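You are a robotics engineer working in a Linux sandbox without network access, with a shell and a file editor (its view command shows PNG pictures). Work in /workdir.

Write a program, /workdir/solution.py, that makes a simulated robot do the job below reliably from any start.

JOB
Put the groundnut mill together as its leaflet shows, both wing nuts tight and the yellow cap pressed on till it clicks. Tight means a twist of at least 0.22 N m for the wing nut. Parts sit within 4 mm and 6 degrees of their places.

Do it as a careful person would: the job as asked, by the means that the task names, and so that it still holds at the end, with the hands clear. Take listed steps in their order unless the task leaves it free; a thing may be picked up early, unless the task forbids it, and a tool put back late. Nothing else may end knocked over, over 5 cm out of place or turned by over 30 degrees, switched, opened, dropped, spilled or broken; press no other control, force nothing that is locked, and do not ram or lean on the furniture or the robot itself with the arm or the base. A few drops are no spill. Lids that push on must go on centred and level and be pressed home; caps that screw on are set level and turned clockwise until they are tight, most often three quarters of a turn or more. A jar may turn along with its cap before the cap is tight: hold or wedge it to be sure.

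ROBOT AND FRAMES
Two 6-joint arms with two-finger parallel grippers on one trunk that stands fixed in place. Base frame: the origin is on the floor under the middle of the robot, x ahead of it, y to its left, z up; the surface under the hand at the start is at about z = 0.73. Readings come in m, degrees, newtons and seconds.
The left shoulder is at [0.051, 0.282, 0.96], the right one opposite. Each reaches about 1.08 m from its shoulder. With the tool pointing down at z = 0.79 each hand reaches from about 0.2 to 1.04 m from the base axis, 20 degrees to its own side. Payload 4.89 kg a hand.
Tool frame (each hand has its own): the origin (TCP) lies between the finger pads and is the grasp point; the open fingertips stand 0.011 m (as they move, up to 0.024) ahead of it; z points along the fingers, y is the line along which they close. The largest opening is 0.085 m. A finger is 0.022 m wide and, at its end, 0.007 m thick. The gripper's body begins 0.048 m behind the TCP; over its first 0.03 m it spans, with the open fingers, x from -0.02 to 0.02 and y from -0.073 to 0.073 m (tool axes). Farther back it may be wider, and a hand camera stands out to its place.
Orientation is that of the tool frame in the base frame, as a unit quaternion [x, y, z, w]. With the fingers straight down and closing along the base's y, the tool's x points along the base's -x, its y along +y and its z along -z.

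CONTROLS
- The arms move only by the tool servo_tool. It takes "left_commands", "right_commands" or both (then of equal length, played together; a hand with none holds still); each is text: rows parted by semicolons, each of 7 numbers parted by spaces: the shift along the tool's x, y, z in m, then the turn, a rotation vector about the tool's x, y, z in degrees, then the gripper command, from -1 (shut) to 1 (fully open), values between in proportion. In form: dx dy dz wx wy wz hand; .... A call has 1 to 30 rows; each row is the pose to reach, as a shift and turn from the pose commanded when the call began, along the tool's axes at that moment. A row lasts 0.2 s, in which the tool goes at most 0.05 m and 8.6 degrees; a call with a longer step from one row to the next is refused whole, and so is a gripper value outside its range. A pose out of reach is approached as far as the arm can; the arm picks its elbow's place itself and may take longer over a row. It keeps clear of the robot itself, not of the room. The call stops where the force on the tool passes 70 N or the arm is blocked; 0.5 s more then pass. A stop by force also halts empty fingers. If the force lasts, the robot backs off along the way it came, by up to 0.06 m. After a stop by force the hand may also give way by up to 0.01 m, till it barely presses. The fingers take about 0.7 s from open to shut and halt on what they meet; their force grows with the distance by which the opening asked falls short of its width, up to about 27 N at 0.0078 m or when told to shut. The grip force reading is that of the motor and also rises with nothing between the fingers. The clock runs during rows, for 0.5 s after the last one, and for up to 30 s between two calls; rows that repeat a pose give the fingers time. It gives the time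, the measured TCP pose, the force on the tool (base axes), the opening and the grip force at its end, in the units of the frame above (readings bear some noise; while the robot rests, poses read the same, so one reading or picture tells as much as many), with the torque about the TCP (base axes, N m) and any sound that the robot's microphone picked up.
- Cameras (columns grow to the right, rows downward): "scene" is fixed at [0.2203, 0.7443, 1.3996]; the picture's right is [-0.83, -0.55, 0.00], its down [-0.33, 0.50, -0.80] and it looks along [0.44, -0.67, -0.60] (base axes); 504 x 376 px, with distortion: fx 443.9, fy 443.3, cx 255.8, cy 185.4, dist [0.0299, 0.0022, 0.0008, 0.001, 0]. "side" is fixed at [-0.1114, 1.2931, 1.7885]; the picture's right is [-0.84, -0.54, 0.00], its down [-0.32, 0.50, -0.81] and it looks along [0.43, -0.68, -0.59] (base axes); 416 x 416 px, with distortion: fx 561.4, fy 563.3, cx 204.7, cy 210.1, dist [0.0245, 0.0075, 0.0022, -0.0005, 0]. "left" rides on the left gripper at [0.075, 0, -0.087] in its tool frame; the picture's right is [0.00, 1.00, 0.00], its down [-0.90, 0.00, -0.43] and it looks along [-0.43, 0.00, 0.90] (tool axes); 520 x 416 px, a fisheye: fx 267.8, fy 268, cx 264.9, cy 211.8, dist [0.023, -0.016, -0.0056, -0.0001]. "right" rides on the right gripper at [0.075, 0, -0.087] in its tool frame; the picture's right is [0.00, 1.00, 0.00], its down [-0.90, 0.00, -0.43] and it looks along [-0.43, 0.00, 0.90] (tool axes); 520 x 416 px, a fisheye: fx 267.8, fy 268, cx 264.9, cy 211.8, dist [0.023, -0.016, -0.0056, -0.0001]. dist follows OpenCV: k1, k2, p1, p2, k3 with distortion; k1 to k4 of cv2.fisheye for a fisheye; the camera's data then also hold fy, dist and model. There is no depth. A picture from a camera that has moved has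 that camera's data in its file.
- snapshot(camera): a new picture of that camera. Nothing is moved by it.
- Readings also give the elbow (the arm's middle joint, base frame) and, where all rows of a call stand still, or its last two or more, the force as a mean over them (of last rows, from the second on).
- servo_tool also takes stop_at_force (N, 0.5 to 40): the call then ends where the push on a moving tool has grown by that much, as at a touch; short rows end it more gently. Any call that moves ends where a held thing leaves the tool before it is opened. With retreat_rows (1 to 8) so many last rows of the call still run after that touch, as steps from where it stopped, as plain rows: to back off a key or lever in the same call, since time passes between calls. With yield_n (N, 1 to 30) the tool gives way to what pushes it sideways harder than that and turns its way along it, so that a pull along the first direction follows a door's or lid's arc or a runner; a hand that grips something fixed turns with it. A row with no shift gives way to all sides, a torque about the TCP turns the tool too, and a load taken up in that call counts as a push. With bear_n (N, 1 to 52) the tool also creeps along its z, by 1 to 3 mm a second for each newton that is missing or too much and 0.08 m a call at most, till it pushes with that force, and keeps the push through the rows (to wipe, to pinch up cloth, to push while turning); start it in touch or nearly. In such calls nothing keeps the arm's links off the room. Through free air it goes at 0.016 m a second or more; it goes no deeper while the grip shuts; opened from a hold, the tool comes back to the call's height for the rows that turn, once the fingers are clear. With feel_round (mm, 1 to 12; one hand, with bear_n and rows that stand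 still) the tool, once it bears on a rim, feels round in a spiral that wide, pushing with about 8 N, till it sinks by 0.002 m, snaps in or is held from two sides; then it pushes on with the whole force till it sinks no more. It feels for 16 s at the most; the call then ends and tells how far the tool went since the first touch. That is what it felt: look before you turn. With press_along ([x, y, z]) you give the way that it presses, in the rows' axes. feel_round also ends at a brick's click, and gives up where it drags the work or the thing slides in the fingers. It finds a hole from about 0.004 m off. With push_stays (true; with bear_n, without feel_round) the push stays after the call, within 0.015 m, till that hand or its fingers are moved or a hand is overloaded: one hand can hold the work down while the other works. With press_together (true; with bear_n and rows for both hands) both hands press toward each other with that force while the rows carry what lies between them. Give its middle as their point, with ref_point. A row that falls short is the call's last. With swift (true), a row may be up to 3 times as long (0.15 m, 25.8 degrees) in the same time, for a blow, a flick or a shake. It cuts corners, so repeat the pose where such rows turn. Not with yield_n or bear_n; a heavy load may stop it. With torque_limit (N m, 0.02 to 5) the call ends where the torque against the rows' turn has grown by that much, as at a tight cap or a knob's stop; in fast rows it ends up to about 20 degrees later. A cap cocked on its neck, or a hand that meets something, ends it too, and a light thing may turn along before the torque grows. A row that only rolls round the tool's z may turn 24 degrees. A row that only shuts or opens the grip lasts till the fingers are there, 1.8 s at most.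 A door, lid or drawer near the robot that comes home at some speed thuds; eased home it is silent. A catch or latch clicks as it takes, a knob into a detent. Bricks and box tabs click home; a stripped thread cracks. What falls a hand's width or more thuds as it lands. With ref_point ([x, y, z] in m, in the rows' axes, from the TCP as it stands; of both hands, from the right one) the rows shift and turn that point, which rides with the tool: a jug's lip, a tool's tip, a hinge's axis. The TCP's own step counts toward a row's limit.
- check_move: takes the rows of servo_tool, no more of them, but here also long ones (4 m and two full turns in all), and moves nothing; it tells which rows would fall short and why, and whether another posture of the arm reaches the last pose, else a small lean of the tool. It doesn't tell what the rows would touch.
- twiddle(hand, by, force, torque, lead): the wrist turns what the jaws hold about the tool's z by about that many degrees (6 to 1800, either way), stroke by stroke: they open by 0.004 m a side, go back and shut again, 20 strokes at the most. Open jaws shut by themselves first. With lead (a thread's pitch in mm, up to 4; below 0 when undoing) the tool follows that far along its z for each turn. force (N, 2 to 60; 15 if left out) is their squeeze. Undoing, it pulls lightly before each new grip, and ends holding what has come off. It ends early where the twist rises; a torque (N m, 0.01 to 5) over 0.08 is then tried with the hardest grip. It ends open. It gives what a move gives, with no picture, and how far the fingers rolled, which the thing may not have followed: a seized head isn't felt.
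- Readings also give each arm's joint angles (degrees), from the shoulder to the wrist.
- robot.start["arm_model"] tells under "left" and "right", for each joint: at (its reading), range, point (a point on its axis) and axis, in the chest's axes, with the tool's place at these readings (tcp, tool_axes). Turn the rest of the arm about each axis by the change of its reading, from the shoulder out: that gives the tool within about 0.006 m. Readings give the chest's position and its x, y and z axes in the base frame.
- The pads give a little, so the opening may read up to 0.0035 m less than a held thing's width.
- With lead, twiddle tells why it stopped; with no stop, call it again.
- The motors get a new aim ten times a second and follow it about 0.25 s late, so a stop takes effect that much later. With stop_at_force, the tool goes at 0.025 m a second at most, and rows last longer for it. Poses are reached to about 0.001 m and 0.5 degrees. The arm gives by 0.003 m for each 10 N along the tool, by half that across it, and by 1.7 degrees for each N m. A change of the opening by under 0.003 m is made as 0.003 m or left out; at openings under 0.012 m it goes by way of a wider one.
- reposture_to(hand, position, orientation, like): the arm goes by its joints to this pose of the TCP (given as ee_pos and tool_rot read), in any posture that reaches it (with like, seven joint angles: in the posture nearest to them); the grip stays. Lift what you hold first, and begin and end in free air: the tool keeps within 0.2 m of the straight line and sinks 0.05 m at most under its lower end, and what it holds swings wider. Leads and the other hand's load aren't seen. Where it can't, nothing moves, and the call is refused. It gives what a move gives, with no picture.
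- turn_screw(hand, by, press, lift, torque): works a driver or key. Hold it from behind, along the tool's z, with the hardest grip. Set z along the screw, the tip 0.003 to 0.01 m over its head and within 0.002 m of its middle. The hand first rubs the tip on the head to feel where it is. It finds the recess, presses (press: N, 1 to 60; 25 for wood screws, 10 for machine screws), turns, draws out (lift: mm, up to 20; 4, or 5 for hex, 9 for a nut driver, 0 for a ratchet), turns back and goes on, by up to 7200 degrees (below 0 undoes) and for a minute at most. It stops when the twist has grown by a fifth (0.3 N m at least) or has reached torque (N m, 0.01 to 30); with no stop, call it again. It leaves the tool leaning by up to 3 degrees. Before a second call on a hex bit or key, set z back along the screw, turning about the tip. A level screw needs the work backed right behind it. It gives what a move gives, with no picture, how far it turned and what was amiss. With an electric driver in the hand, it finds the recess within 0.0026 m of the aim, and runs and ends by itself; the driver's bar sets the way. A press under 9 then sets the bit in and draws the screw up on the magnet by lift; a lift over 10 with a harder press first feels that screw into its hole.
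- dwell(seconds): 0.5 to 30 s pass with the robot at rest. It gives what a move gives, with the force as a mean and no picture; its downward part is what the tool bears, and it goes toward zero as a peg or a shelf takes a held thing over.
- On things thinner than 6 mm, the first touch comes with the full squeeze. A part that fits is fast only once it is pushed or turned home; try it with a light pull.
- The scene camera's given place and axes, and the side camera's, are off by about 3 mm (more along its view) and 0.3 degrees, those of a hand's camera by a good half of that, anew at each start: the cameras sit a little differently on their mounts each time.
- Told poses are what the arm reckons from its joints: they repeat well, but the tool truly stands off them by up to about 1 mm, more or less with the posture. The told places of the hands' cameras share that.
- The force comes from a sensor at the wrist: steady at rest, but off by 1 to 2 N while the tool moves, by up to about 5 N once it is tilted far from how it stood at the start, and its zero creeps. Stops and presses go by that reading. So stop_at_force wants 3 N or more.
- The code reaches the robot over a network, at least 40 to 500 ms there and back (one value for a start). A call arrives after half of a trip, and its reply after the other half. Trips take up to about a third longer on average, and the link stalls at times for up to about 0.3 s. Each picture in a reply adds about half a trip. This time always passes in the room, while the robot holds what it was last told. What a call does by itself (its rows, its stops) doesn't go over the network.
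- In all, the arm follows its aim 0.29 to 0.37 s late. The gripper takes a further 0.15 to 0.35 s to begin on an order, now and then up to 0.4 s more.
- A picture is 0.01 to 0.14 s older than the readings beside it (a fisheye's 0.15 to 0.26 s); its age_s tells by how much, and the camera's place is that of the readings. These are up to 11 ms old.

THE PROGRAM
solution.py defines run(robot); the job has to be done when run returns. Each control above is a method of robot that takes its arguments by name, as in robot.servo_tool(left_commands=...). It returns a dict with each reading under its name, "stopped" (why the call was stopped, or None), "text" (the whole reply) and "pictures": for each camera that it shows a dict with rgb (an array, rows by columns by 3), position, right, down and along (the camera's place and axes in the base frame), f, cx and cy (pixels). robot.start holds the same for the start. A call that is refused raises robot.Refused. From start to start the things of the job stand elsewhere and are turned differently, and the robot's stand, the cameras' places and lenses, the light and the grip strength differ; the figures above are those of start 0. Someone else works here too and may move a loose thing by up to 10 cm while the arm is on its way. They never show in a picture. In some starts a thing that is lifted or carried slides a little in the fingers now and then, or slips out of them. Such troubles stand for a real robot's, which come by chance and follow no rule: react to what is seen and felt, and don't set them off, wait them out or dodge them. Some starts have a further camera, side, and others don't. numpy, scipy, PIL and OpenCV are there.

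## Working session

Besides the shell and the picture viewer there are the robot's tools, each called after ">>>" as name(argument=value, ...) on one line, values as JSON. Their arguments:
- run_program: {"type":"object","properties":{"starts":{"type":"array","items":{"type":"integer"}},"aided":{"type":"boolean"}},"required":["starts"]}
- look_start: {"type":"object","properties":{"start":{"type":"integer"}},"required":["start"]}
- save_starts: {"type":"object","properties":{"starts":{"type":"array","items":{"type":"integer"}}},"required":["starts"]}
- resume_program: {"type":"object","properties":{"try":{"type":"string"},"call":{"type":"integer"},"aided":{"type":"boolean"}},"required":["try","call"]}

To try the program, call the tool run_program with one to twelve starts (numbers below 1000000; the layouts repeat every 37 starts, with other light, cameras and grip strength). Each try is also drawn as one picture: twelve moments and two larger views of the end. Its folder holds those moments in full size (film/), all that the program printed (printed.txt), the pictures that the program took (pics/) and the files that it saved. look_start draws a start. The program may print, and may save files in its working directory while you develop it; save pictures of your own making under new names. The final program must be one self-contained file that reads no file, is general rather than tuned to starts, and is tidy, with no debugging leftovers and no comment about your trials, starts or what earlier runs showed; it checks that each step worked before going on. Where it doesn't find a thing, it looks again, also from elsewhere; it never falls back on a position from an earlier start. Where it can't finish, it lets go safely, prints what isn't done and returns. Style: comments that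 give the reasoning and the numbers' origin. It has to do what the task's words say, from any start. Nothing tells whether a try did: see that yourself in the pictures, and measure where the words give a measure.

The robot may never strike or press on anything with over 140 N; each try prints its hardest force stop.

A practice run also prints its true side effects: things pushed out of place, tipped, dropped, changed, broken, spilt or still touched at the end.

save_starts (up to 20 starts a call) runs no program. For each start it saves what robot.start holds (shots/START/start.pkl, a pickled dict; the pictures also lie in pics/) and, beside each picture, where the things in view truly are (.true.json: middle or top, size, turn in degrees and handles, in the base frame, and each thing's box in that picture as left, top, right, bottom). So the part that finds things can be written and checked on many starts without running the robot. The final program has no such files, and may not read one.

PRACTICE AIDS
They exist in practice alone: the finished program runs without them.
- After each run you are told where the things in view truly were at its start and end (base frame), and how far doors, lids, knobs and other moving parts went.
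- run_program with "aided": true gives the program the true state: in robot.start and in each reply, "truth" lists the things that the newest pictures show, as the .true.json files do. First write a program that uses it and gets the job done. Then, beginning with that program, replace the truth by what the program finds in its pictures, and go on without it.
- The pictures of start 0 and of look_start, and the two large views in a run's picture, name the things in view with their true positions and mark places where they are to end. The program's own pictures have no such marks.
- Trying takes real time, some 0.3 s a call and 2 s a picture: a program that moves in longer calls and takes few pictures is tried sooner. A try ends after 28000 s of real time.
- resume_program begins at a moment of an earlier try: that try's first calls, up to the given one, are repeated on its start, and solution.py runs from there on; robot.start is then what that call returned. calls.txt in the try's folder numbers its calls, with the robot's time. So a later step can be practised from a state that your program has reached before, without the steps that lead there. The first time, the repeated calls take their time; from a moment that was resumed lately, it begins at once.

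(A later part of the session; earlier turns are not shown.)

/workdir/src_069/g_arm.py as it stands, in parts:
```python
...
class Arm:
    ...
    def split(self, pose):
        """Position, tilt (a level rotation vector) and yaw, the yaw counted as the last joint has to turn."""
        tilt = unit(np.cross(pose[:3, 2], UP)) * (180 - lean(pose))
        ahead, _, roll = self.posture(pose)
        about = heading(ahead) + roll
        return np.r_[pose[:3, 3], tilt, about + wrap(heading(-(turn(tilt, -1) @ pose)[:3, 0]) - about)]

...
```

View /workdir/runs/070_start523/film.png

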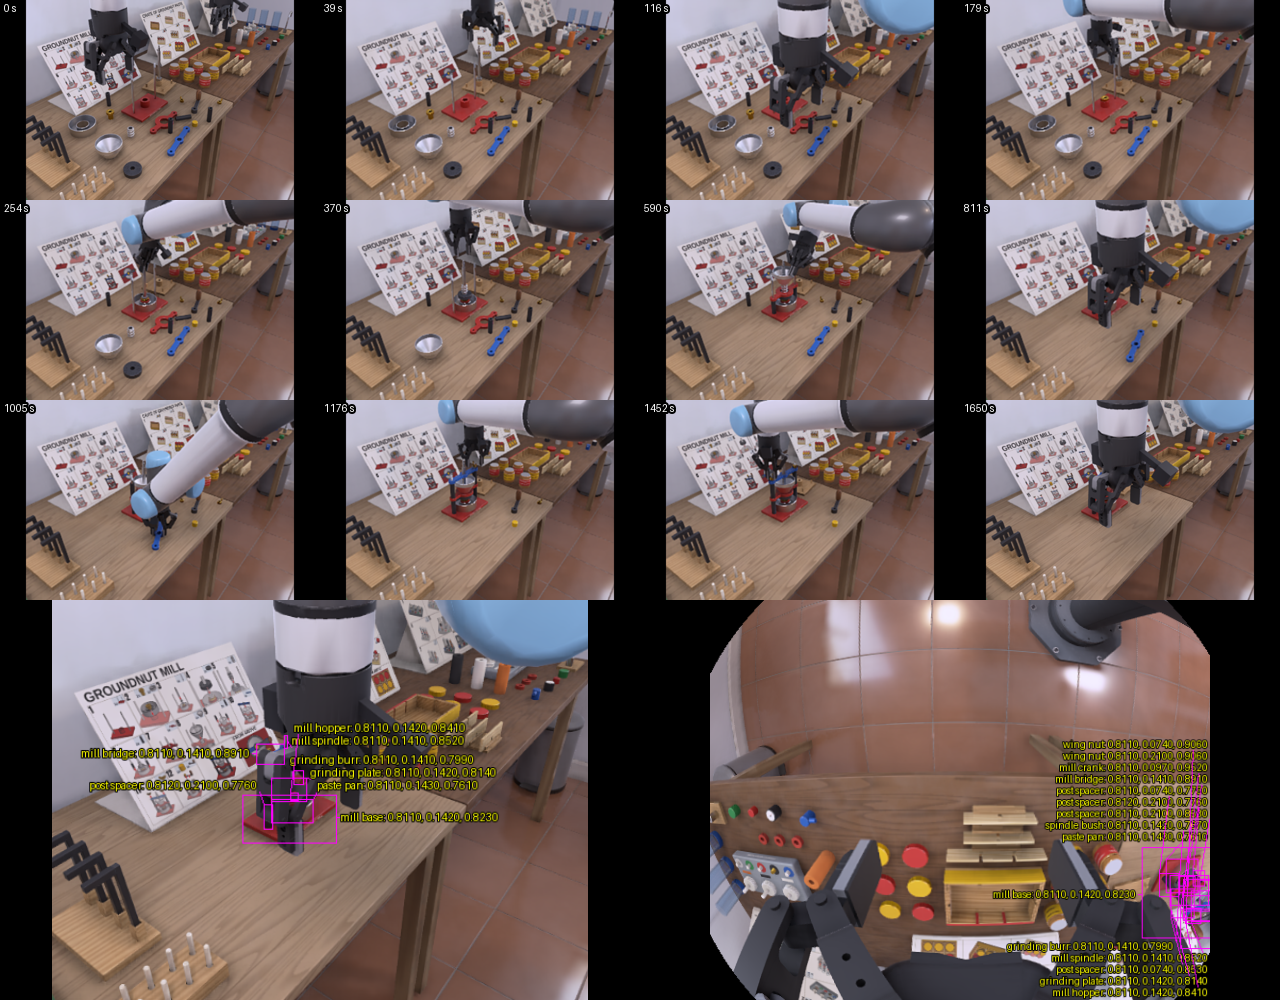

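```bash
cd /workdir; ls runs/070_start523 runs/070_start523/film; ls runs/070_start523/pics | tail -5; tail -40 runs/070_start523/calls.txt | cut -c1-200; cat runs/070_start523/printed.txt
```

```text
runs/070_start523:
calls.txt
film
film.png
pics
printed.txt
solution.py

runs/070_start523/film:
00_0s.png
01_39s.png
02_116s.png
03_179s.png
04_254s.png
05_370s.png
06_590s.png
07_811s.png
08_1005s.png
09_1176s.png
10_1452s.png
11_1650s.png
770_left.png
778_left.json
778_left.png
780_left.json
780_left.png
684 1564.6 s servo_tool
685 1566.2 s servo_tool
686 1568.5 s servo_tool
687 1569.9 s servo_tool
688 1571.7 s servo_tool
689 1575.9 s servo_tool
690 1576.1 s snapshot
691 1579.2 s servo_tool
692 1579.3 s snapshot
693 1586.7 s servo_tool
694 1589.9 s servo_tool
695 1590.1 s snapshot
696 1592.2 s servo_tool
697 1594.8 s servo_tool
698 1596.8 s servo_tool
699 1598.6 s servo_tool
700 1604.4 s servo_tool
701 1605.8 s servo_tool
702 1605.9 s snapshot
703 1608.0 s servo_tool
704 1610.4 s servo_tool
705 1612.2 s servo_tool
706 1613.6 s servo_tool
707 1615.4 s servo_tool
708 1619.0 s servo_tool
709 1619.2 s snapshot
710 1622.2 s servo_tool
711 1622.3 s snapshot
712 1625.5 s servo_tool
713 1627.1 s servo_tool
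714 1628.9 s servo_tool
715 1631.7 s servo_tool
716 1633.3 s servo_tool
717 1634.9 s servo_tool
718 1637.8 s servo_tool
719 1637.9 s snapshot
720 1641.0 s servo_tool
721 1641.1 s snapshot
722 1644.1 s servo_tool
723 1649.9 s servo_tool
Trying again: the fingers came down on something at the bridge.
Trying again: the bridge is not where it was.
The mill is together.
```

```bash
cd /workdir && cat > t_end.py <<'EOF'
import sys,glob,cv2,numpy as np
ims=[]
for r in sorted(sum([glob.glob(f'runs/{p}_start*') for p in sys.argv[1:]],[])):
    f=sorted(glob.glob(r+'/pics/*.png'),key=lambda s:int(s.split('/')[-1].split('_')[0]))[-1]
    im=cv2.imread(f)[60:380,100:420]; im=cv2.resize(im,None,fx=1.2,fy=1.2,interpolation=cv2.INTER_CUBIC)[::-1,::-1].copy()
    cv2.putText(im,r[-3:],(5,20),0,0.7,(255,255,255),2); ims.append(im)
while len(ims)%4: ims.append(0*ims[0])
cv2.imwrite('v/end.png',np.vstack([np.hstack(ims[k:k+4]) for k in range(0,len(ims),4)]))
EOF
python3 t_end.py 070
```

```text
(no output)
```

View /workdir/v/end.png

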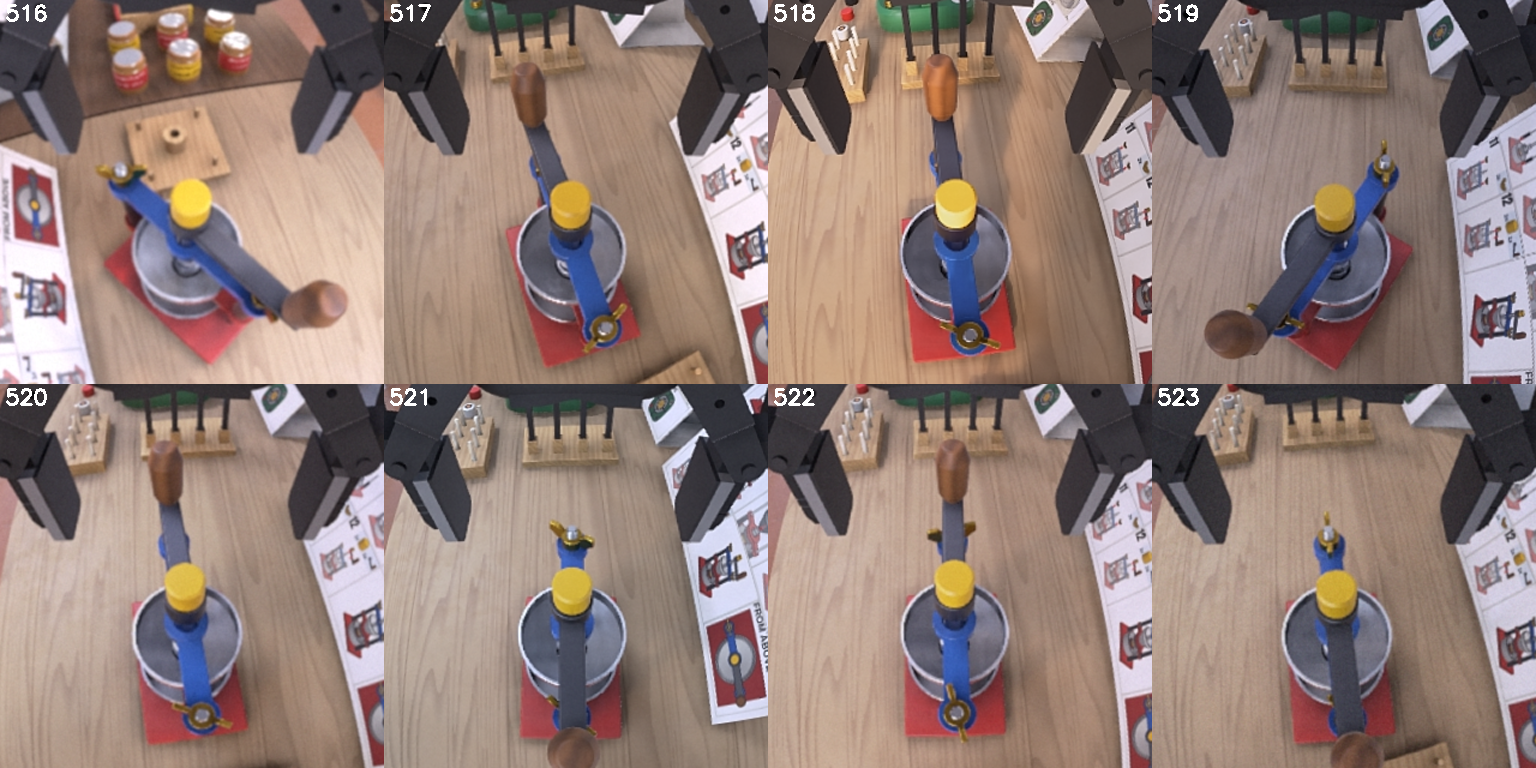

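>>> run_program(starts=[524,525,526,527,528,529,530,531])

```text
start 524: the program ran to its end; ended at 1467 s after 588 calls; force stops 0; side effects: none; picture: runs/071_start524/film.png
truly, at the start (base frame, m): mill base middle [0.855, 0.003, 0.823], turned -95.0 degrees; paste pan middle [0.875, 0.27, 0.747], turned 75.0 degrees; spindle bush middle [0.623, 0.298, 0.748], turned -92.0 degrees; mill spindle middle [0.85, -0.18, 0.843], turned -90.0 degrees; grinding burr middle [0.628, 0.197, 0.737], turned 2.0 degrees; feed worm middle [0.567, 0.302, 0.75], turned 148.0 degrees; post spacer middle [0.581, 0.125, 0.762], turned -58.0 degrees; post spacer middle [0.658, -0.005, 0.774], turned -150.0 degrees; post spacer middle [0.936, -0.23, 0.762], turned 169.0 degrees; post spacer middle [0.762, -0.09, 0.762], turned -132.0 degrees; grinding plate middle [0.681, -0.023, 0.736], turned -83.0 degrees; mill hopper middle [0.735, 0.267, 0.76], turned 83.0 degrees; mill bridge middle [0.6, 0.025, 0.736], turned -90.0 degrees; mill crank middle [0.653, -0.198, 0.759], turned -179.0 degrees; wing nut middle [0.962, 0.133, 0.739], turned 7.0 degrees; wing nut middle [0.599, -0.116, 0.739], turned 59.0 degrees
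truly, at the end (base frame, m): mill base middle [0.855, 0.003, 0.823], turned -95.0 degrees; paste pan middle [0.855, 0.003, 0.761], turned 55.0 degrees; spindle bush middle [0.855, 0.003, 0.767], turned -117.0 degrees; mill spindle middle [0.855, 0.003, 0.852], turned -94.0 degrees; grinding burr middle [0.855, 0.003, 0.799], turned -35.0 degrees; feed worm middle [0.855, 0.003, 0.826], turned 145.0 degrees; post spacer middle [0.861, 0.071, 0.776], turned -76.0 degrees; post spacer middle [0.85, -0.064, 0.776], turned -158.0 degrees; post spacer middle [0.861, 0.071, 0.853], turned -172.0 degrees; post spacer middle [0.85, -0.064, 0.853], turned -136.0 degrees; grinding plate middle [0.856, 0.003, 0.814], turned -95.0 degrees; mill hopper middle [0.856, 0.003, 0.841], turned 62.0 degrees; mill bridge middle [0.855, 0.003, 0.891], turned -95.0 degrees; mill crank middle [0.852, -0.04, 0.952], turned -94.0 degrees; wing nut middle [0.861, 0.071, 0.906], turned -34.0 degrees; wing nut middle [0.849, -0.064, 0.906], turned 28.0 degrees
The mill is together.

start 525: the program ran to its end; ended at 1601 s after 685 calls; force stops 0; side effects: none; picture: runs/071_start525/film.png
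truly, at the start (base frame, m): mill base middle [0.865, 0.075, 0.823], turned -90.0 degrees; paste pan middle [0.896, 0.291, 0.747], turned 37.0 degrees; spindle bush middle [0.962, 0.157, 0.748], turned -124.0 degrees; mill spindle middle [0.914, -0.145, 0.843], turned -89.0 degrees; grinding burr middle [0.643, 0.217, 0.737], turned 135.0 degrees; feed worm middle [0.729, 0.218, 0.75], turned -123.0 degrees; post spacer middle [0.705, 0.118, 0.762], turned 113.0 degrees; post spacer middle [0.968, 0.013, 0.762], turned 144.0 degrees; post spacer middle [0.924, -0.038, 0.762], turned 9.0 degrees; post spacer middle [0.726, 0.069, 0.774], turned -127.0 degrees; grinding plate middle [0.749, 0.072, 0.736], turned -89.0 degrees; mill hopper middle [0.749, 0.325, 0.76], turned 84.0 degrees; mill bridge middle [0.647, 0.066, 0.736], turned -98.0 degrees; mill crank middle [0.687, -0.093, 0.759], turned -99.0 degrees; wing nut middle [0.997, 0.089, 0.739], turned -8.0 degrees; wing nut middle [0.813, -0.124, 0.739], turned 141.0 degrees
truly, at the end (base frame, m): mill base middle [0.863, 0.074, 0.823], turned -89.0 degrees; paste pan middle [0.863, 0.073, 0.761], turned 24.0 degrees; spindle bush middle [0.863, 0.074, 0.767], turned -124.0 degrees; mill spindle middle [0.863, 0.074, 0.852], turned -148.0 degrees; grinding burr middle [0.863, 0.074, 0.799], turned 151.0 degrees; feed worm middle [0.864, 0.074, 0.826], turned -148.0 degrees; post spacer middle [0.862, 0.142, 0.776], turned 125.0 degrees; post spacer middle [0.862, 0.141, 0.853], turned 145.0 degrees; post spacer middle [0.865, 0.006, 0.853], turned 10.0 degrees; post spacer middle [0.865, 0.005, 0.776], turned -119.0 degrees; grinding plate middle [0.864, 0.074, 0.814], turned -89.0 degrees; mill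 hopper middle [0.863, 0.074, 0.841], turned 69.0 degrees; mill bridge middle [0.864, 0.074, 0.891], turned -89.0 degrees; mill crank middle [0.865, 0.03, 0.952], turned -88.0 degrees; wing nut middle [0.861, 0.142, 0.906], turned -57.0 degrees; wing nut middle [0.865, 0.006, 0.906], turned 127.0 degrees
Trying again: the wing nut is not where it was.
The mill is together.

start 526: the program ran to its end; ended at 1592 s after 607 calls; force stops 0; side effects: none; picture: runs/071_start526/film.png
truly, at the start (base frame, m): mill base middle [0.865, 0.125, 0.823], turned -90.0 degrees; paste pan middle [0.97, 0.384, 0.747], turned -82.0 degrees; spindle bush middle [0.712, 0.247, 0.748], turned -101.0 degrees; mill spindle middle [0.9, -0.08, 0.843], turned -90.0 degrees; grinding burr middle [0.621, 0.399, 0.737], turned 74.0 degrees; feed worm middle [0.953, 0.294, 0.75], turned -84.0 degrees; post spacer middle [0.705, 0.133, 0.751], turned 72.0 degrees; post spacer middle [0.781, 0.055, 0.762], turned 115.0 degrees; post spacer middle [0.744, 0.056, 0.774], turned 4.0 degrees; post spacer middle [0.984, -0.01, 0.762], turned 107.0 degrees; grinding plate middle [0.735, 0.125, 0.736], turned -90.0 degrees; mill hopper middle [0.775, 0.38, 0.76], turned 86.0 degrees; mill bridge middle [0.646, 0.118, 0.736], turned -101.0 degrees; mill crank middle [0.695, -0.053, 0.759], turned -126.0 degrees; wing nut middle [0.978, 0.157, 0.739], turned -75.0 degrees; wing nut middle [0.785, -0.009, 0.739], turned -89.0 degrees
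truly, at the end (base frame, m): mill base middle [0.865, 0.125, 0.823], turned -90.0 degrees; paste pan middle [0.866, 0.125, 0.761], turned -98.0 degrees; spindle bush middle [0.865, 0.125, 0.767], turned -114.0 degrees; mill spindle middle [0.865, 0.125, 0.852], turned -90.0 degrees; grinding burr middle [0.865, 0.125, 0.799], turned 30.0 degrees; feed worm middle [0.865, 0.125, 0.826], turned -91.0 degrees; post spacer middle [0.865, 0.193, 0.776], turned 5.0 degrees; post spacer middle [0.864, 0.057, 0.853], turned 114.0 degrees; post spacer middle [0.865, 0.057, 0.776], turned 13.0 degrees; post spacer middle [0.865, 0.193, 0.853], turned 122.0 degrees; grinding plate middle [0.865, 0.125, 0.814], turned -90.0 degrees; mill hopper middle [0.864, 0.126, 0.841], turned 70.0 degrees; mill bridge middle [0.865, 0.125, 0.891], turned -90.0 degrees; mill crank middle [0.865, 0.081, 0.952], turned -90.0 degrees; wing nut middle [0.865, 0.193, 0.906], turned -106.0 degrees; wing nut middle [0.865, 0.057, 0.906], turned -119.0 degrees
The mill is together.

start 527: the program ran to its end; ended at 1962 s after 843 calls; force stops 0; side effects: none; picture: runs/071_start527/film.png
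truly, at the start (base frame, m): mill base middle [0.81, 0.109, 0.823], turned -98.0 degrees; paste pan middle [0.856, 0.317, 0.747], turned -92.0 degrees; spindle bush middle [0.585, 0.167, 0.748], turned 83.0 degrees; mill spindle middle [0.825, -0.146, 0.843], turned -86.0 degrees; grinding burr middle [0.56, 0.349, 0.737], turned -53.0 degrees; feed worm middle [0.52, 0.221, 0.75], turned 36.0 degrees; post spacer middle [0.71, -0.051, 0.762], turned 121.0 degrees; post spacer middle [0.895, -0.118, 0.762], turned -33.0 degrees; post spacer middle [0.671, -0.097, 0.762], turned 59.0 degrees; post spacer middle [0.723, -0.145, 0.762], turned 14.0 degrees; grinding plate middle [0.662, 0.151, 0.736], turned -86.0 degrees; mill hopper middle [0.742, 0.309, 0.76], turned -179.0 degrees; mill bridge middle [0.524, 0.061, 0.736], turned -91.0 degrees; mill crank middle [0.591, -0.029, 0.759], turned -68.0 degrees; wing nut middle [0.578, -0.156, 0.739], turned 157.0 degrees; wing nut middle [0.839, -0.02, 0.739], turned 166.0 degrees
truly, at the end (base frame, m): mill base middle [0.809, 0.109, 0.823], turned -98.0 degrees; paste pan middle [0.81, 0.109, 0.761], turned -115.0 degrees; spindle bush middle [0.81, 0.109, 0.767], turned 108.0 degrees; mill spindle middle [0.81, 0.109, 0.852], turned -97.0 degrees; grinding burr middle [0.81, 0.109, 0.799], turned -156.0 degrees; feed worm middle [0.81, 0.108, 0.826], turned 23.0 degrees; post spacer middle [0.801, 0.042, 0.853], turned 128.0 degrees; post spacer middle [0.819, 0.177, 0.853], turned -11.0 degrees; post spacer middle [0.819, 0.177, 0.776], turned 85.0 degrees; post spacer middle [0.8, 0.042, 0.776], turned 15.0 degrees; grinding plate middle [0.81, 0.109, 0.814], turned -98.0 degrees; mill hopper middle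 [0.809, 0.109, 0.841], turned 173.0 degrees; mill bridge middle [0.81, 0.109, 0.891], turned -98.0 degrees; mill crank middle [0.804, 0.065, 0.952], turned -97.0 degrees; wing nut middle [0.8, 0.042, 0.906], turned 159.0 degrees; wing nut middle [0.819, 0.177, 0.906], turned 115.0 degrees
Trying again: the bush slipped out of the fingers.
Trying again: there is no way to put the bridge in.
Trying again: the wing nut slipped out of the fingers.
The mill is together.

start 528: the program ran to its end; ended at 1616 s after 662 calls; force stops 0; side effects: none; picture: runs/071_start528/film.png
truly, at the start (base frame, m): mill base middle [0.711, 0.075, 0.823], turned 87.0 degrees; paste pan middle [0.788, 0.284, 0.747], turned -108.0 degrees; spindle bush middle [0.818, 0.012, 0.748], turned -129.0 degrees; mill spindle middle [0.734, -0.118, 0.843], turned -92.0 degrees; grinding burr middle [0.503, 0.344, 0.737], turned 47.0 degrees; feed worm middle [0.56, 0.203, 0.75], turned 18.0 degrees; post spacer middle [0.501, -0.041, 0.762], turned 118.0 degrees; post spacer middle [0.774, -0.209, 0.762], turned -130.0 degrees; post spacer middle [0.848, -0.133, 0.762], turned -36.0 degrees; post spacer middle [0.885, -0.179, 0.762], turned 124.0 degrees; grinding plate middle [0.559, 0.076, 0.736], turned -105.0 degrees; mill hopper middle [0.634, 0.317, 0.76], turned 35.0 degrees; mill bridge middle [0.467, 0.072, 0.736], turned -87.0 degrees; mill crank middle [0.602, -0.1, 0.759], turned 97.0 degrees; wing nut middle [0.543, -0.127, 0.739], turned 12.0 degrees; wing nut middle [0.467, -0.135, 0.739], turned -134.0 degrees
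truly, at the end (base frame, m): mill base middle [0.711, 0.075, 0.823], turned 87.0 degrees; paste pan middle [0.71, 0.074, 0.761], turned -126.0 degrees; spindle bush middle [0.711, 0.075, 0.767], turned -119.0 degrees; mill spindle middle [0.711, 0.075, 0.852], turned -94.0 degrees; grinding burr middle [0.711, 0.075, 0.799], turned 28.0 degrees; feed worm middle [0.711, 0.075, 0.826], turned 28.0 degrees; post spacer middle [0.707, 0.007, 0.776], turned 146.0 degrees; post spacer middle [0.715, 0.143, 0.776], turned -98.0 degrees; post spacer middle [0.707, 0.006, 0.853], turned -24.0 degrees; post spacer middle [0.715, 0.143, 0.853], turned 150.0 degrees; grinding plate middle [0.712, 0.075, 0.814], turned -93.0 degrees; mill hopper middle [0.711, 0.075, 0.841], turned 16.0 degrees; mill bridge middle [0.711, 0.075, 0.891], turned -94.0 degrees; mill crank middle [0.714, 0.119, 0.952], turned 86.0 degrees; wing nut middle [0.707, 0.007, 0.906], turned -21.0 degrees; wing nut middle [0.715, 0.142, 0.906], turned -149.0 degrees
Trying again: the spacer slipped out of the fingers.
The mill is together.

start 529: the program ran to its end; ended at 1524 s after 655 calls; force stops 0; side effects: none; picture: runs/071_start529/film.png
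truly, at the start (base frame, m): mill base middle [0.802, 0.08, 0.823], turned -89.0 degrees; paste pan middle [0.844, 0.343, 0.747], turned 105.0 degrees; spindle bush middle [0.833, 0.224, 0.748], turned -18.0 degrees; mill spindle middle [0.811, -0.139, 0.843], turned -90.0 degrees; grinding burr middle [0.531, 0.336, 0.737], turned 97.0 degrees; feed worm middle [0.756, 0.235, 0.75], turned 178.0 degrees; post spacer middle [0.827, -0.043, 0.762], turned 44.0 degrees; post spacer middle [0.632, 0.149, 0.774], turned 167.0 degrees; post spacer middle [0.591, -0.129, 0.762], turned -173.0 degrees; post spacer middle [0.611, -0.085, 0.762], turned -74.0 degrees; grinding plate middle [0.651, 0.128, 0.736], turned -102.0 degrees; mill hopper middle [0.675, 0.299, 0.76], turned -83.0 degrees; mill bridge middle [0.567, 0.051, 0.736], turned -91.0 degrees; mill crank middle [0.907, -0.052, 0.759], turned -90.0 degrees; wing nut middle [0.68, -0.072, 0.739], turned 63.0 degrees; wing nut middle [0.513, 0.036, 0.739], turned 92.0 degrees
truly, at the end (base frame, m): mill base middle [0.802, 0.08, 0.823], turned -89.0 degrees; paste pan middle [0.802, 0.08, 0.761], turned 90.0 degrees; spindle bush middle [0.802, 0.081, 0.767], turned -20.0 degrees; mill spindle middle [0.802, 0.08, 0.852], turned -89.0 degrees; grinding burr middle [0.802, 0.081, 0.799], turned 88.0 degrees; feed worm middle [0.802, 0.081, 0.826], turned 152.0 degrees; post spacer middle [0.803, 0.012, 0.853], turned 44.0 degrees; post spacer middle [0.802, 0.012, 0.776], turned -176.0 degrees; post spacer middle [0.801, 0.148, 0.853], turned -140.0 degrees; post spacer middle [0.801, 0.148, 0.776], turned -69.0 degrees; grinding plate middle [0.802, 0.08, 0.814], turned -90.0 degrees; mill hopper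 middle [0.802, 0.081, 0.841], turned -97.0 degrees; mill bridge middle [0.802, 0.08, 0.891], turned -89.0 degrees; mill crank middle [0.803, 0.037, 0.952], turned -89.0 degrees; wing nut middle [0.803, 0.012, 0.906], turned 36.0 degrees; wing nut middle [0.801, 0.148, 0.906], turned 75.0 degrees
Trying again: the wing nut is not where it was.
The mill is together.

start 530: the program ran to its end; ended at 1903 s after 780 calls; force stops 0; side effects: none; picture: runs/071_start530/film.png
truly, at the start (base frame, m): mill base middle [0.729, 0.144, 0.823], turned -80.0 degrees; paste pan middle [0.818, 0.369, 0.747], turned 162.0 degrees; spindle bush middle [0.67, 0.427, 0.748], turned 109.0 degrees; mill spindle middle [0.727, -0.036, 0.843], turned -85.0 degrees; grinding burr middle [0.513, 0.349, 0.737], turned -115.0 degrees; feed worm middle [0.507, -0.031, 0.75], turned 22.0 degrees; post spacer middle [0.487, 0.158, 0.774], turned -128.0 degrees; post spacer middle [0.846, -0.06, 0.762], turned 93.0 degrees; post spacer middle [0.504, -0.149, 0.762], turned 37.0 degrees; post spacer middle [0.862, 0.195, 0.762], turned -110.0 degrees; grinding plate middle [0.584, 0.062, 0.736], turned -88.0 degrees; mill hopper middle [0.665, 0.311, 0.76], turned -169.0 degrees; mill bridge middle [0.494, 0.159, 0.736], turned -98.0 degrees; mill crank middle [0.669, -0.152, 0.759], turned 166.0 degrees; wing nut middle [0.508, -0.089, 0.739], turned 10.0 degrees; wing nut middle [0.856, -0.011, 0.739], turned 114.0 degrees
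truly, at the end (base frame, m): mill base middle [0.732, 0.142, 0.823], turned -82.0 degrees; paste pan middle [0.732, 0.142, 0.761], turned 139.0 degrees; spindle bush middle [0.732, 0.142, 0.767], turned 113.0 degrees; mill spindle middle [0.732, 0.141, 0.852], turned -83.0 degrees; grinding burr middle [0.732, 0.141, 0.799], turned -144.0 degrees; feed worm middle [0.732, 0.142, 0.826], turned 36.0 degrees; post spacer middle [0.741, 0.075, 0.776], turned -116.0 degrees; post spacer middle [0.723, 0.209, 0.776], turned 131.0 degrees; post spacer middle [0.741, 0.075, 0.853], turned 59.0 degrees; post spacer middle [0.724, 0.209, 0.853], turned -118.0 degrees; grinding plate middle [0.733, 0.142, 0.814], turned -82.0 degrees; mill hopper middle [0.733, 0.142, 0.841], turned -176.0 degrees; mill bridge middle [0.732, 0.142, 0.891], turned -82.0 degrees; mill crank middle [0.738, 0.098, 0.952], turned -83.0 degrees; wing nut middle [0.741, 0.075, 0.906], turned 5.0 degrees; wing nut middle [0.723, 0.21, 0.906], turned 159.0 degrees
Trying again: the cap slipped out of the fingers.
The mill is together.

start 531: the program ran to its end; ended at 1862 s after 712 calls; force stops 0; side effects: none; picture: runs/071_start531/film.png
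truly, at the start (base frame, m): mill base middle [0.835, 0.137, 0.823], turned 9.0 degrees; paste pan middle [0.815, 0.291, 0.747], turned -83.0 degrees; spindle bush middle [0.637, 0.026, 0.748], turned -110.0 degrees; mill spindle middle [0.755, -0.015, 0.843], turned -91.0 degrees; grinding burr middle [0.553, 0.353, 0.737], turned 9.0 degrees; feed worm middle [0.823, 0.389, 0.75], turned -57.0 degrees; post spacer middle [0.717, -0.105, 0.762], turned 118.0 degrees; post spacer middle [0.714, -0.169, 0.762], turned 147.0 degrees; post spacer middle [0.773, -0.089, 0.762], turned 38.0 degrees; post spacer middle [0.915, -0.124, 0.762], turned 127.0 degrees; grinding plate middle [0.628, 0.157, 0.736], turned -86.0 degrees; mill hopper middle [0.671, 0.361, 0.76], turned -67.0 degrees; mill bridge middle [0.55, 0.125, 0.736], turned -90.0 degrees; mill crank middle [0.536, -0.109, 0.759], turned 47.0 degrees; wing nut middle [0.854, 0.03, 0.739], turned -173.0 degrees; wing nut middle [0.642, -0.043, 0.739], turned 106.0 degrees
truly, at the end (base frame, m): mill base middle [0.835, 0.137, 0.823], turned 9.0 degrees; paste pan middle [0.835, 0.137, 0.761], turned -89.0 degrees; spindle bush middle [0.835, 0.137, 0.767], turned -97.0 degrees; mill spindle middle [0.836, 0.137, 0.852], turned -111.0 degrees; grinding burr middle [0.835, 0.137, 0.799], turned 9.0 degrees; feed worm middle [0.836, 0.137, 0.826], turned -51.0 degrees; post spacer middle [0.768, 0.127, 0.776], turned 132.0 degrees; post spacer middle [0.903, 0.148, 0.776], turned 165.0 degrees; post spacer middle [0.768, 0.126, 0.853], turned 47.0 degrees; post spacer middle [0.902, 0.148, 0.853], turned 61.0 degrees; grinding plate middle [0.835, 0.137, 0.814], turned -171.0 degrees; mill hopper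 middle [0.835, 0.137, 0.841], turned -88.0 degrees; mill bridge middle [0.835, 0.137, 0.891], turned 9.0 degrees; mill crank middle [0.879, 0.144, 0.952], turned 9.0 degrees; wing nut middle [0.902, 0.148, 0.906], turned 159.0 degrees; wing nut middle [0.768, 0.126, 0.906], turned 100.0 degrees
Trying again: the bush is not where it was.
Trying again: the bridge slipped out of the fingers.
The mill is together.
```

```bash
cd /workdir && python3 t_end.py 071 && cp solution.py solution_final_070.py && cmp solution.py runs/071_start531/solution.py && echo same
```

```text
same
```

View /workdir/v/end.png

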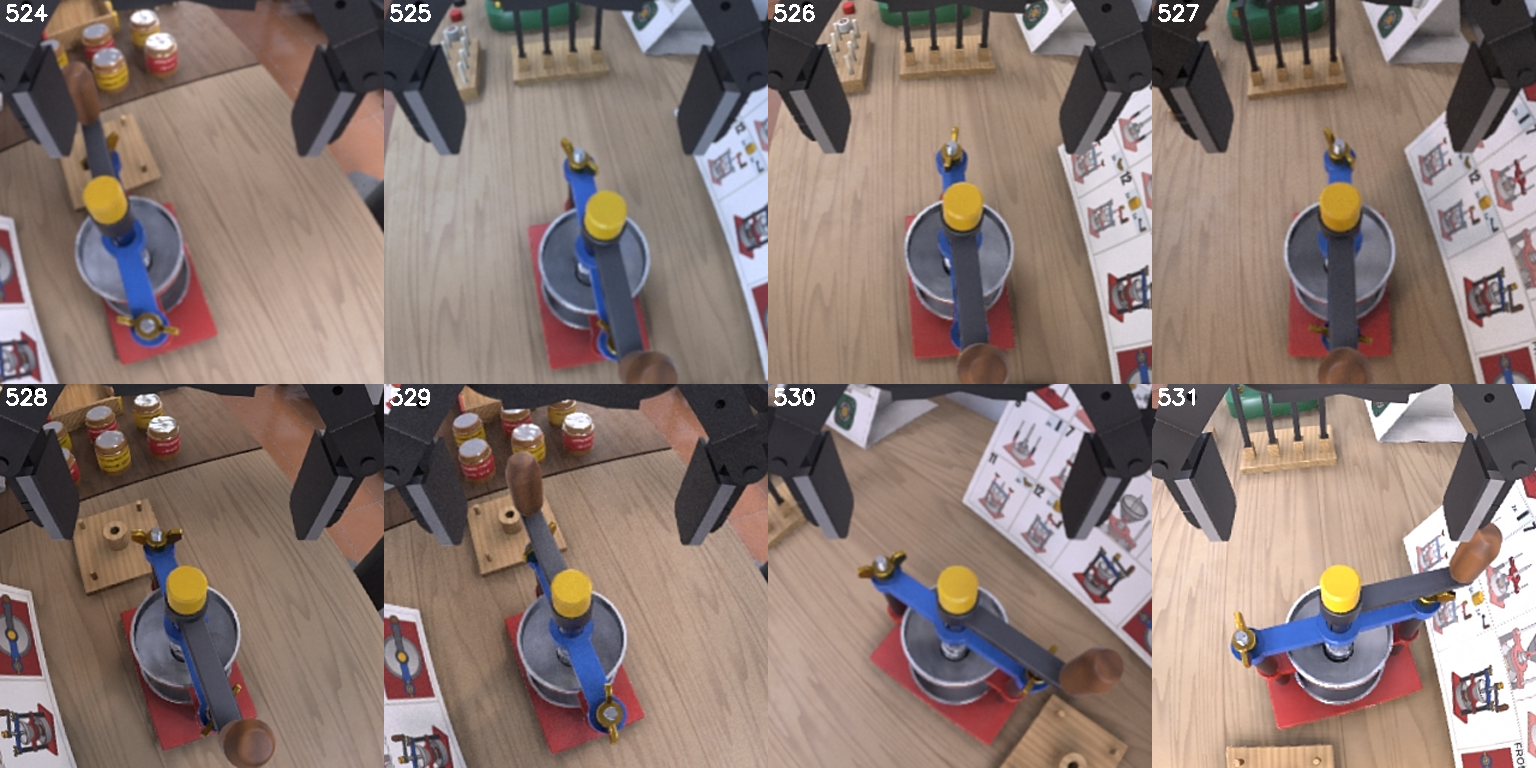

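View /workdir/runs/071_start527/film.png

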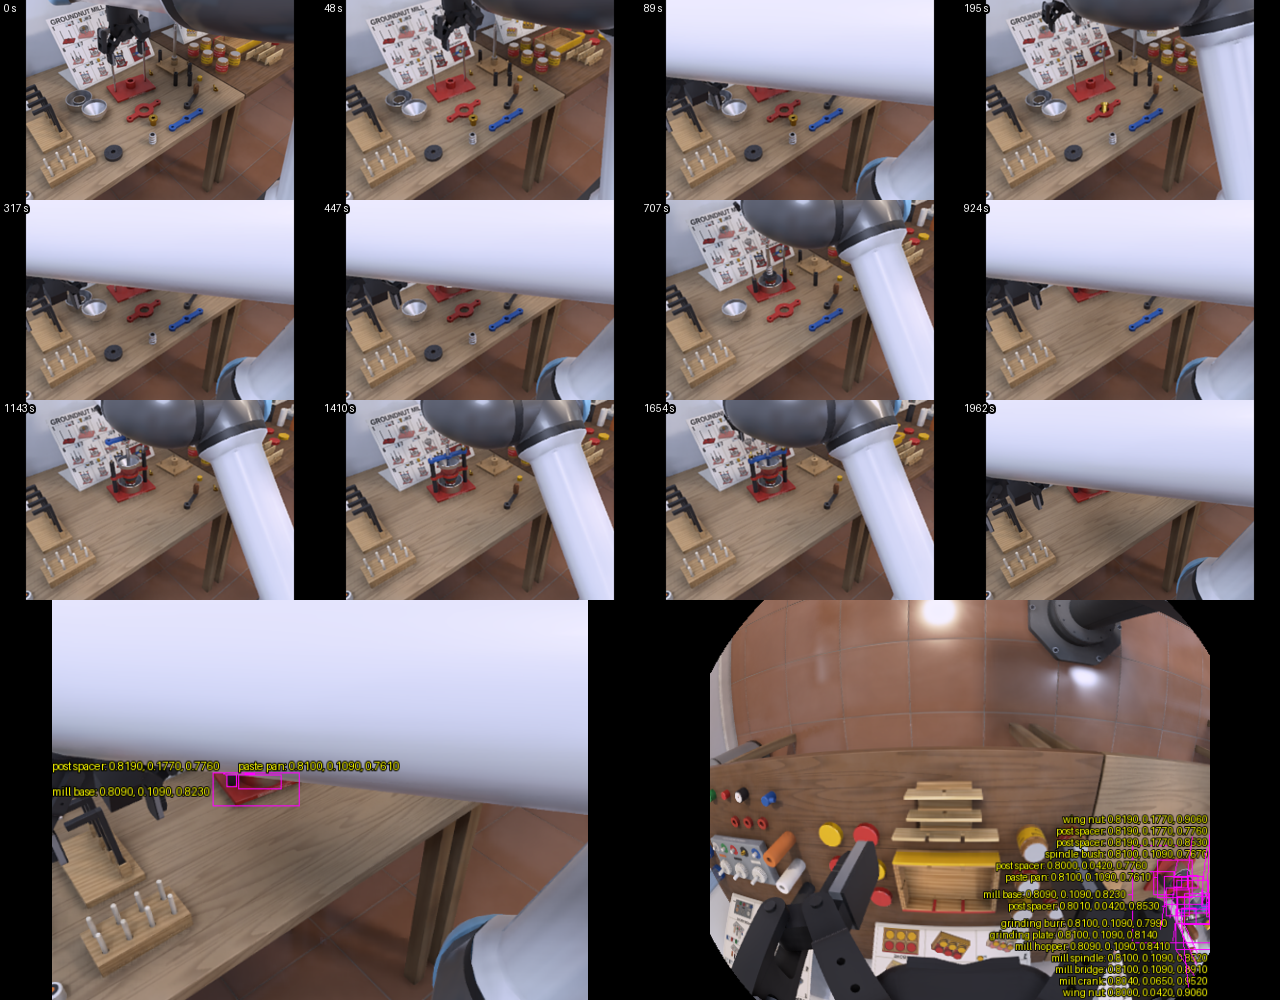

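```bash
cd /workdir && ls -d runs/*start{453,416,379,490,9} 2>/dev/null; for r in runs/*start453 runs/*start416; do echo $r; grep -E "PLAN bridge|RETRY" $r/log.txt | cut -c1-190; done
```

```text
runs/028_start9
runs/035_start379
runs/041_start416
runs/042_start416
runs/057_start453
runs/057_start453
 738.8 PLAN bridge [0.5236 0.0615 0.7356] left cost 0.7/0.7 tilt 0->0 roll -66->-85 rise 0.000 goal [0.8092 0.11   0.885 ]  cpu 57
 760.3 PLAN bridge [0.5236 0.0615 0.7356] left cost 0.0/0.0 tilt 0->0 roll -66->-85 rise 0.000 goal [0.809  0.1102 0.885 ]  cpu 58
 822.1 RETRY  why the wing nut is not where it was  cpu 60
runs/041_start416
 684.7 PLAN bridge [0.5235 0.0606 0.7356] left cost 0.0/0.0 tilt 0->0 roll 114->95 rise 0.000 goal [0.8096 0.1092 0.885 ]  cpu 46
 969.2 RETRY  why the left arm fell short  cpu 51
 971.9 RETRY  why the left arm fell short  cpu 51
runs/042_start416grep: runs/042_start416/log.txt: No such file or directory
```

```bash
cd /workdir && awk '$2>915 && $2<1150' runs/071_start527/calls.txt | awk '{printf "%s:%s:%s ", $1,$2,substr($4,1,2)}'; echo; python3 build.py stop 12
```

```text
382:916.8:se 383:917.0:sn 384:919.2:se 385:922.0:se 386:924.0:se 387:925.9:se 388:932.1:se 389:933.6:se 390:933.8:sn 391:936.0:se 392:942.8:se 393:943.8:se 394:946.1:se 395:947.5:se 396:949.6:se 397:953.8:se 398:954.0:sn 399:957.2:se 400:957.4:sn 401:964.7:se 402:967.8:se 403:968.0:sn 404:970.1:se 405:973.0:se 406:975.2:se 407:977.7:se 408:979.7:se 409:981.1:se 410:983.4:se 411:986.2:se 412:986.4:sn 413:988.6:se 414:991.5:se 415:993.7:se 416:996.1:se 417:998.2:se 418:999.6:se 419:1001.8:se 420:1003.7:se 421:1003.9:sn 422:1006.0:se 423:1008.9:se 424:1010.9:se 425:1013.4:se 426:1015.4:se 427:1016.8:se 428:1020.6:se 429:1025.6:se 430:1025.8:sn 431:1027.3:se 432:1027.5:sn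 433:1030.3:se 434:1030.5:sn 435:1032.2:se 436:1032.4:sn 437:1036.4:se 438:1036.6:sn 439:1038.3:se 440:1038.5:sn 441:1044.5:se 442:1044.7:sn 443:1046.2:se 444:1046.4:sn 445:1049.8:se 446:1050.0:sn 447:1051.5:se 448:1051.7:sn 449:1053.7:se 450:1059.3:se 451:1062.3:se 452:1064.0:se 453:1064.2:sn 454:1065.7:se 455:1065.9:sn 456:1068.7:se 457:1068.8:sn 458:1070.6:se 459:1070.8:sn 460:1074.8:se 461:1075.0:sn 462:1076.7:se 463:1076.9:sn 464:1080.4:se 465:1080.6:sn 466:1082.2:se 467:1082.3:sn 468:1088.1:se 469:1088.3:sn 470:1090.0:se 471:1090.2:sn 472:1094.2:se 473:1094.4:sn 474:1096.0:se 475:1096.2:sn 476:1100.1:se 477:1100.3:sn 478:1101.8:se 479:1102.0:sn 480:1113.2:se 481:1115.0:se 482:1115.2:sn 483:1118.4:se 484:1118.5:sn 485:1124.6:se 486:1127.6:se 487:1127.8:sn 488:1130.0:se 489:1132.8:se 490:1135.0:se 491:1137.1:se 492:1142.8:se 493:1144.2:se 494:1144.4:sn 495:1146.6:se 
2513 lines
```

>>> run_program(starts=[527])

```text
start 527: the program ran to its end; ended at 852 s after 353 calls; force stops 0; side effects: none; picture: runs/072_start527/film.png
truly, at the start (base frame, m): mill base middle [0.81, 0.109, 0.823], turned -98.0 degrees; paste pan middle [0.856, 0.317, 0.747], turned -92.0 degrees; spindle bush middle [0.585, 0.167, 0.748], turned 83.0 degrees; mill spindle middle [0.825, -0.146, 0.843], turned -86.0 degrees; grinding burr middle [0.56, 0.349, 0.737], turned -53.0 degrees; feed worm middle [0.52, 0.221, 0.75], turned 36.0 degrees; post spacer middle [0.71, -0.051, 0.762], turned 121.0 degrees; post spacer middle [0.895, -0.118, 0.762], turned -33.0 degrees; post spacer middle [0.671, -0.097, 0.762], turned 59.0 degrees; post spacer middle [0.723, -0.145, 0.762], turned 14.0 degrees; grinding plate middle [0.662, 0.151, 0.736], turned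 -86.0 degrees; mill hopper middle [0.742, 0.309, 0.76], turned -179.0 degrees; mill bridge middle [0.524, 0.061, 0.736], turned -91.0 degrees; mill crank middle [0.591, -0.029, 0.759], turned -68.0 degrees; wing nut middle [0.578, -0.156, 0.739], turned 157.0 degrees; wing nut middle [0.839, -0.02, 0.739], turned 166.0 degrees
truly, at the end (base frame, m): mill base middle [0.81, 0.109, 0.823], turned -98.0 degrees; paste pan middle [0.81, 0.109, 0.761], turned -115.0 degrees; spindle bush middle [0.81, 0.109, 0.767], turned 75.0 degrees; mill spindle middle [0.809, 0.109, 0.852], turned -98.0 degrees; grinding burr middle [0.809, 0.109, 0.798], turned -36.0 degrees; feed worm middle [0.809, 0.109, 0.826], turned 22.0 degrees; post spacer middle [0.8, 0.041, 0.853], turned 128.0 degrees; post spacer middle [0.819, 0.176, 0.853], turned -5.0 degrees; post spacer middle [0.819, 0.177, 0.776], turned 95.0 degrees; post spacer middle [0.801, 0.042, 0.776], turned 7.0 degrees; grinding plate middle [0.81, 0.109, 0.814], turned -98.0 degrees; mill hopper middle [0.81, 0.109, 0.841], turned 171.0 degrees; mill bridge middle [0.81, 0.109, 0.891], turned -98.0 degrees; mill crank middle [0.591, -0.029, 0.759], turned -68.0 degrees; wing nut middle [0.578, -0.156, 0.739], turned 157.0 degrees; wing nut middle [0.839, -0.02, 0.739], turned 166.0 degrees
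Not done: test ends. Still to finish: wing nut, wing nut, crank, cap
```

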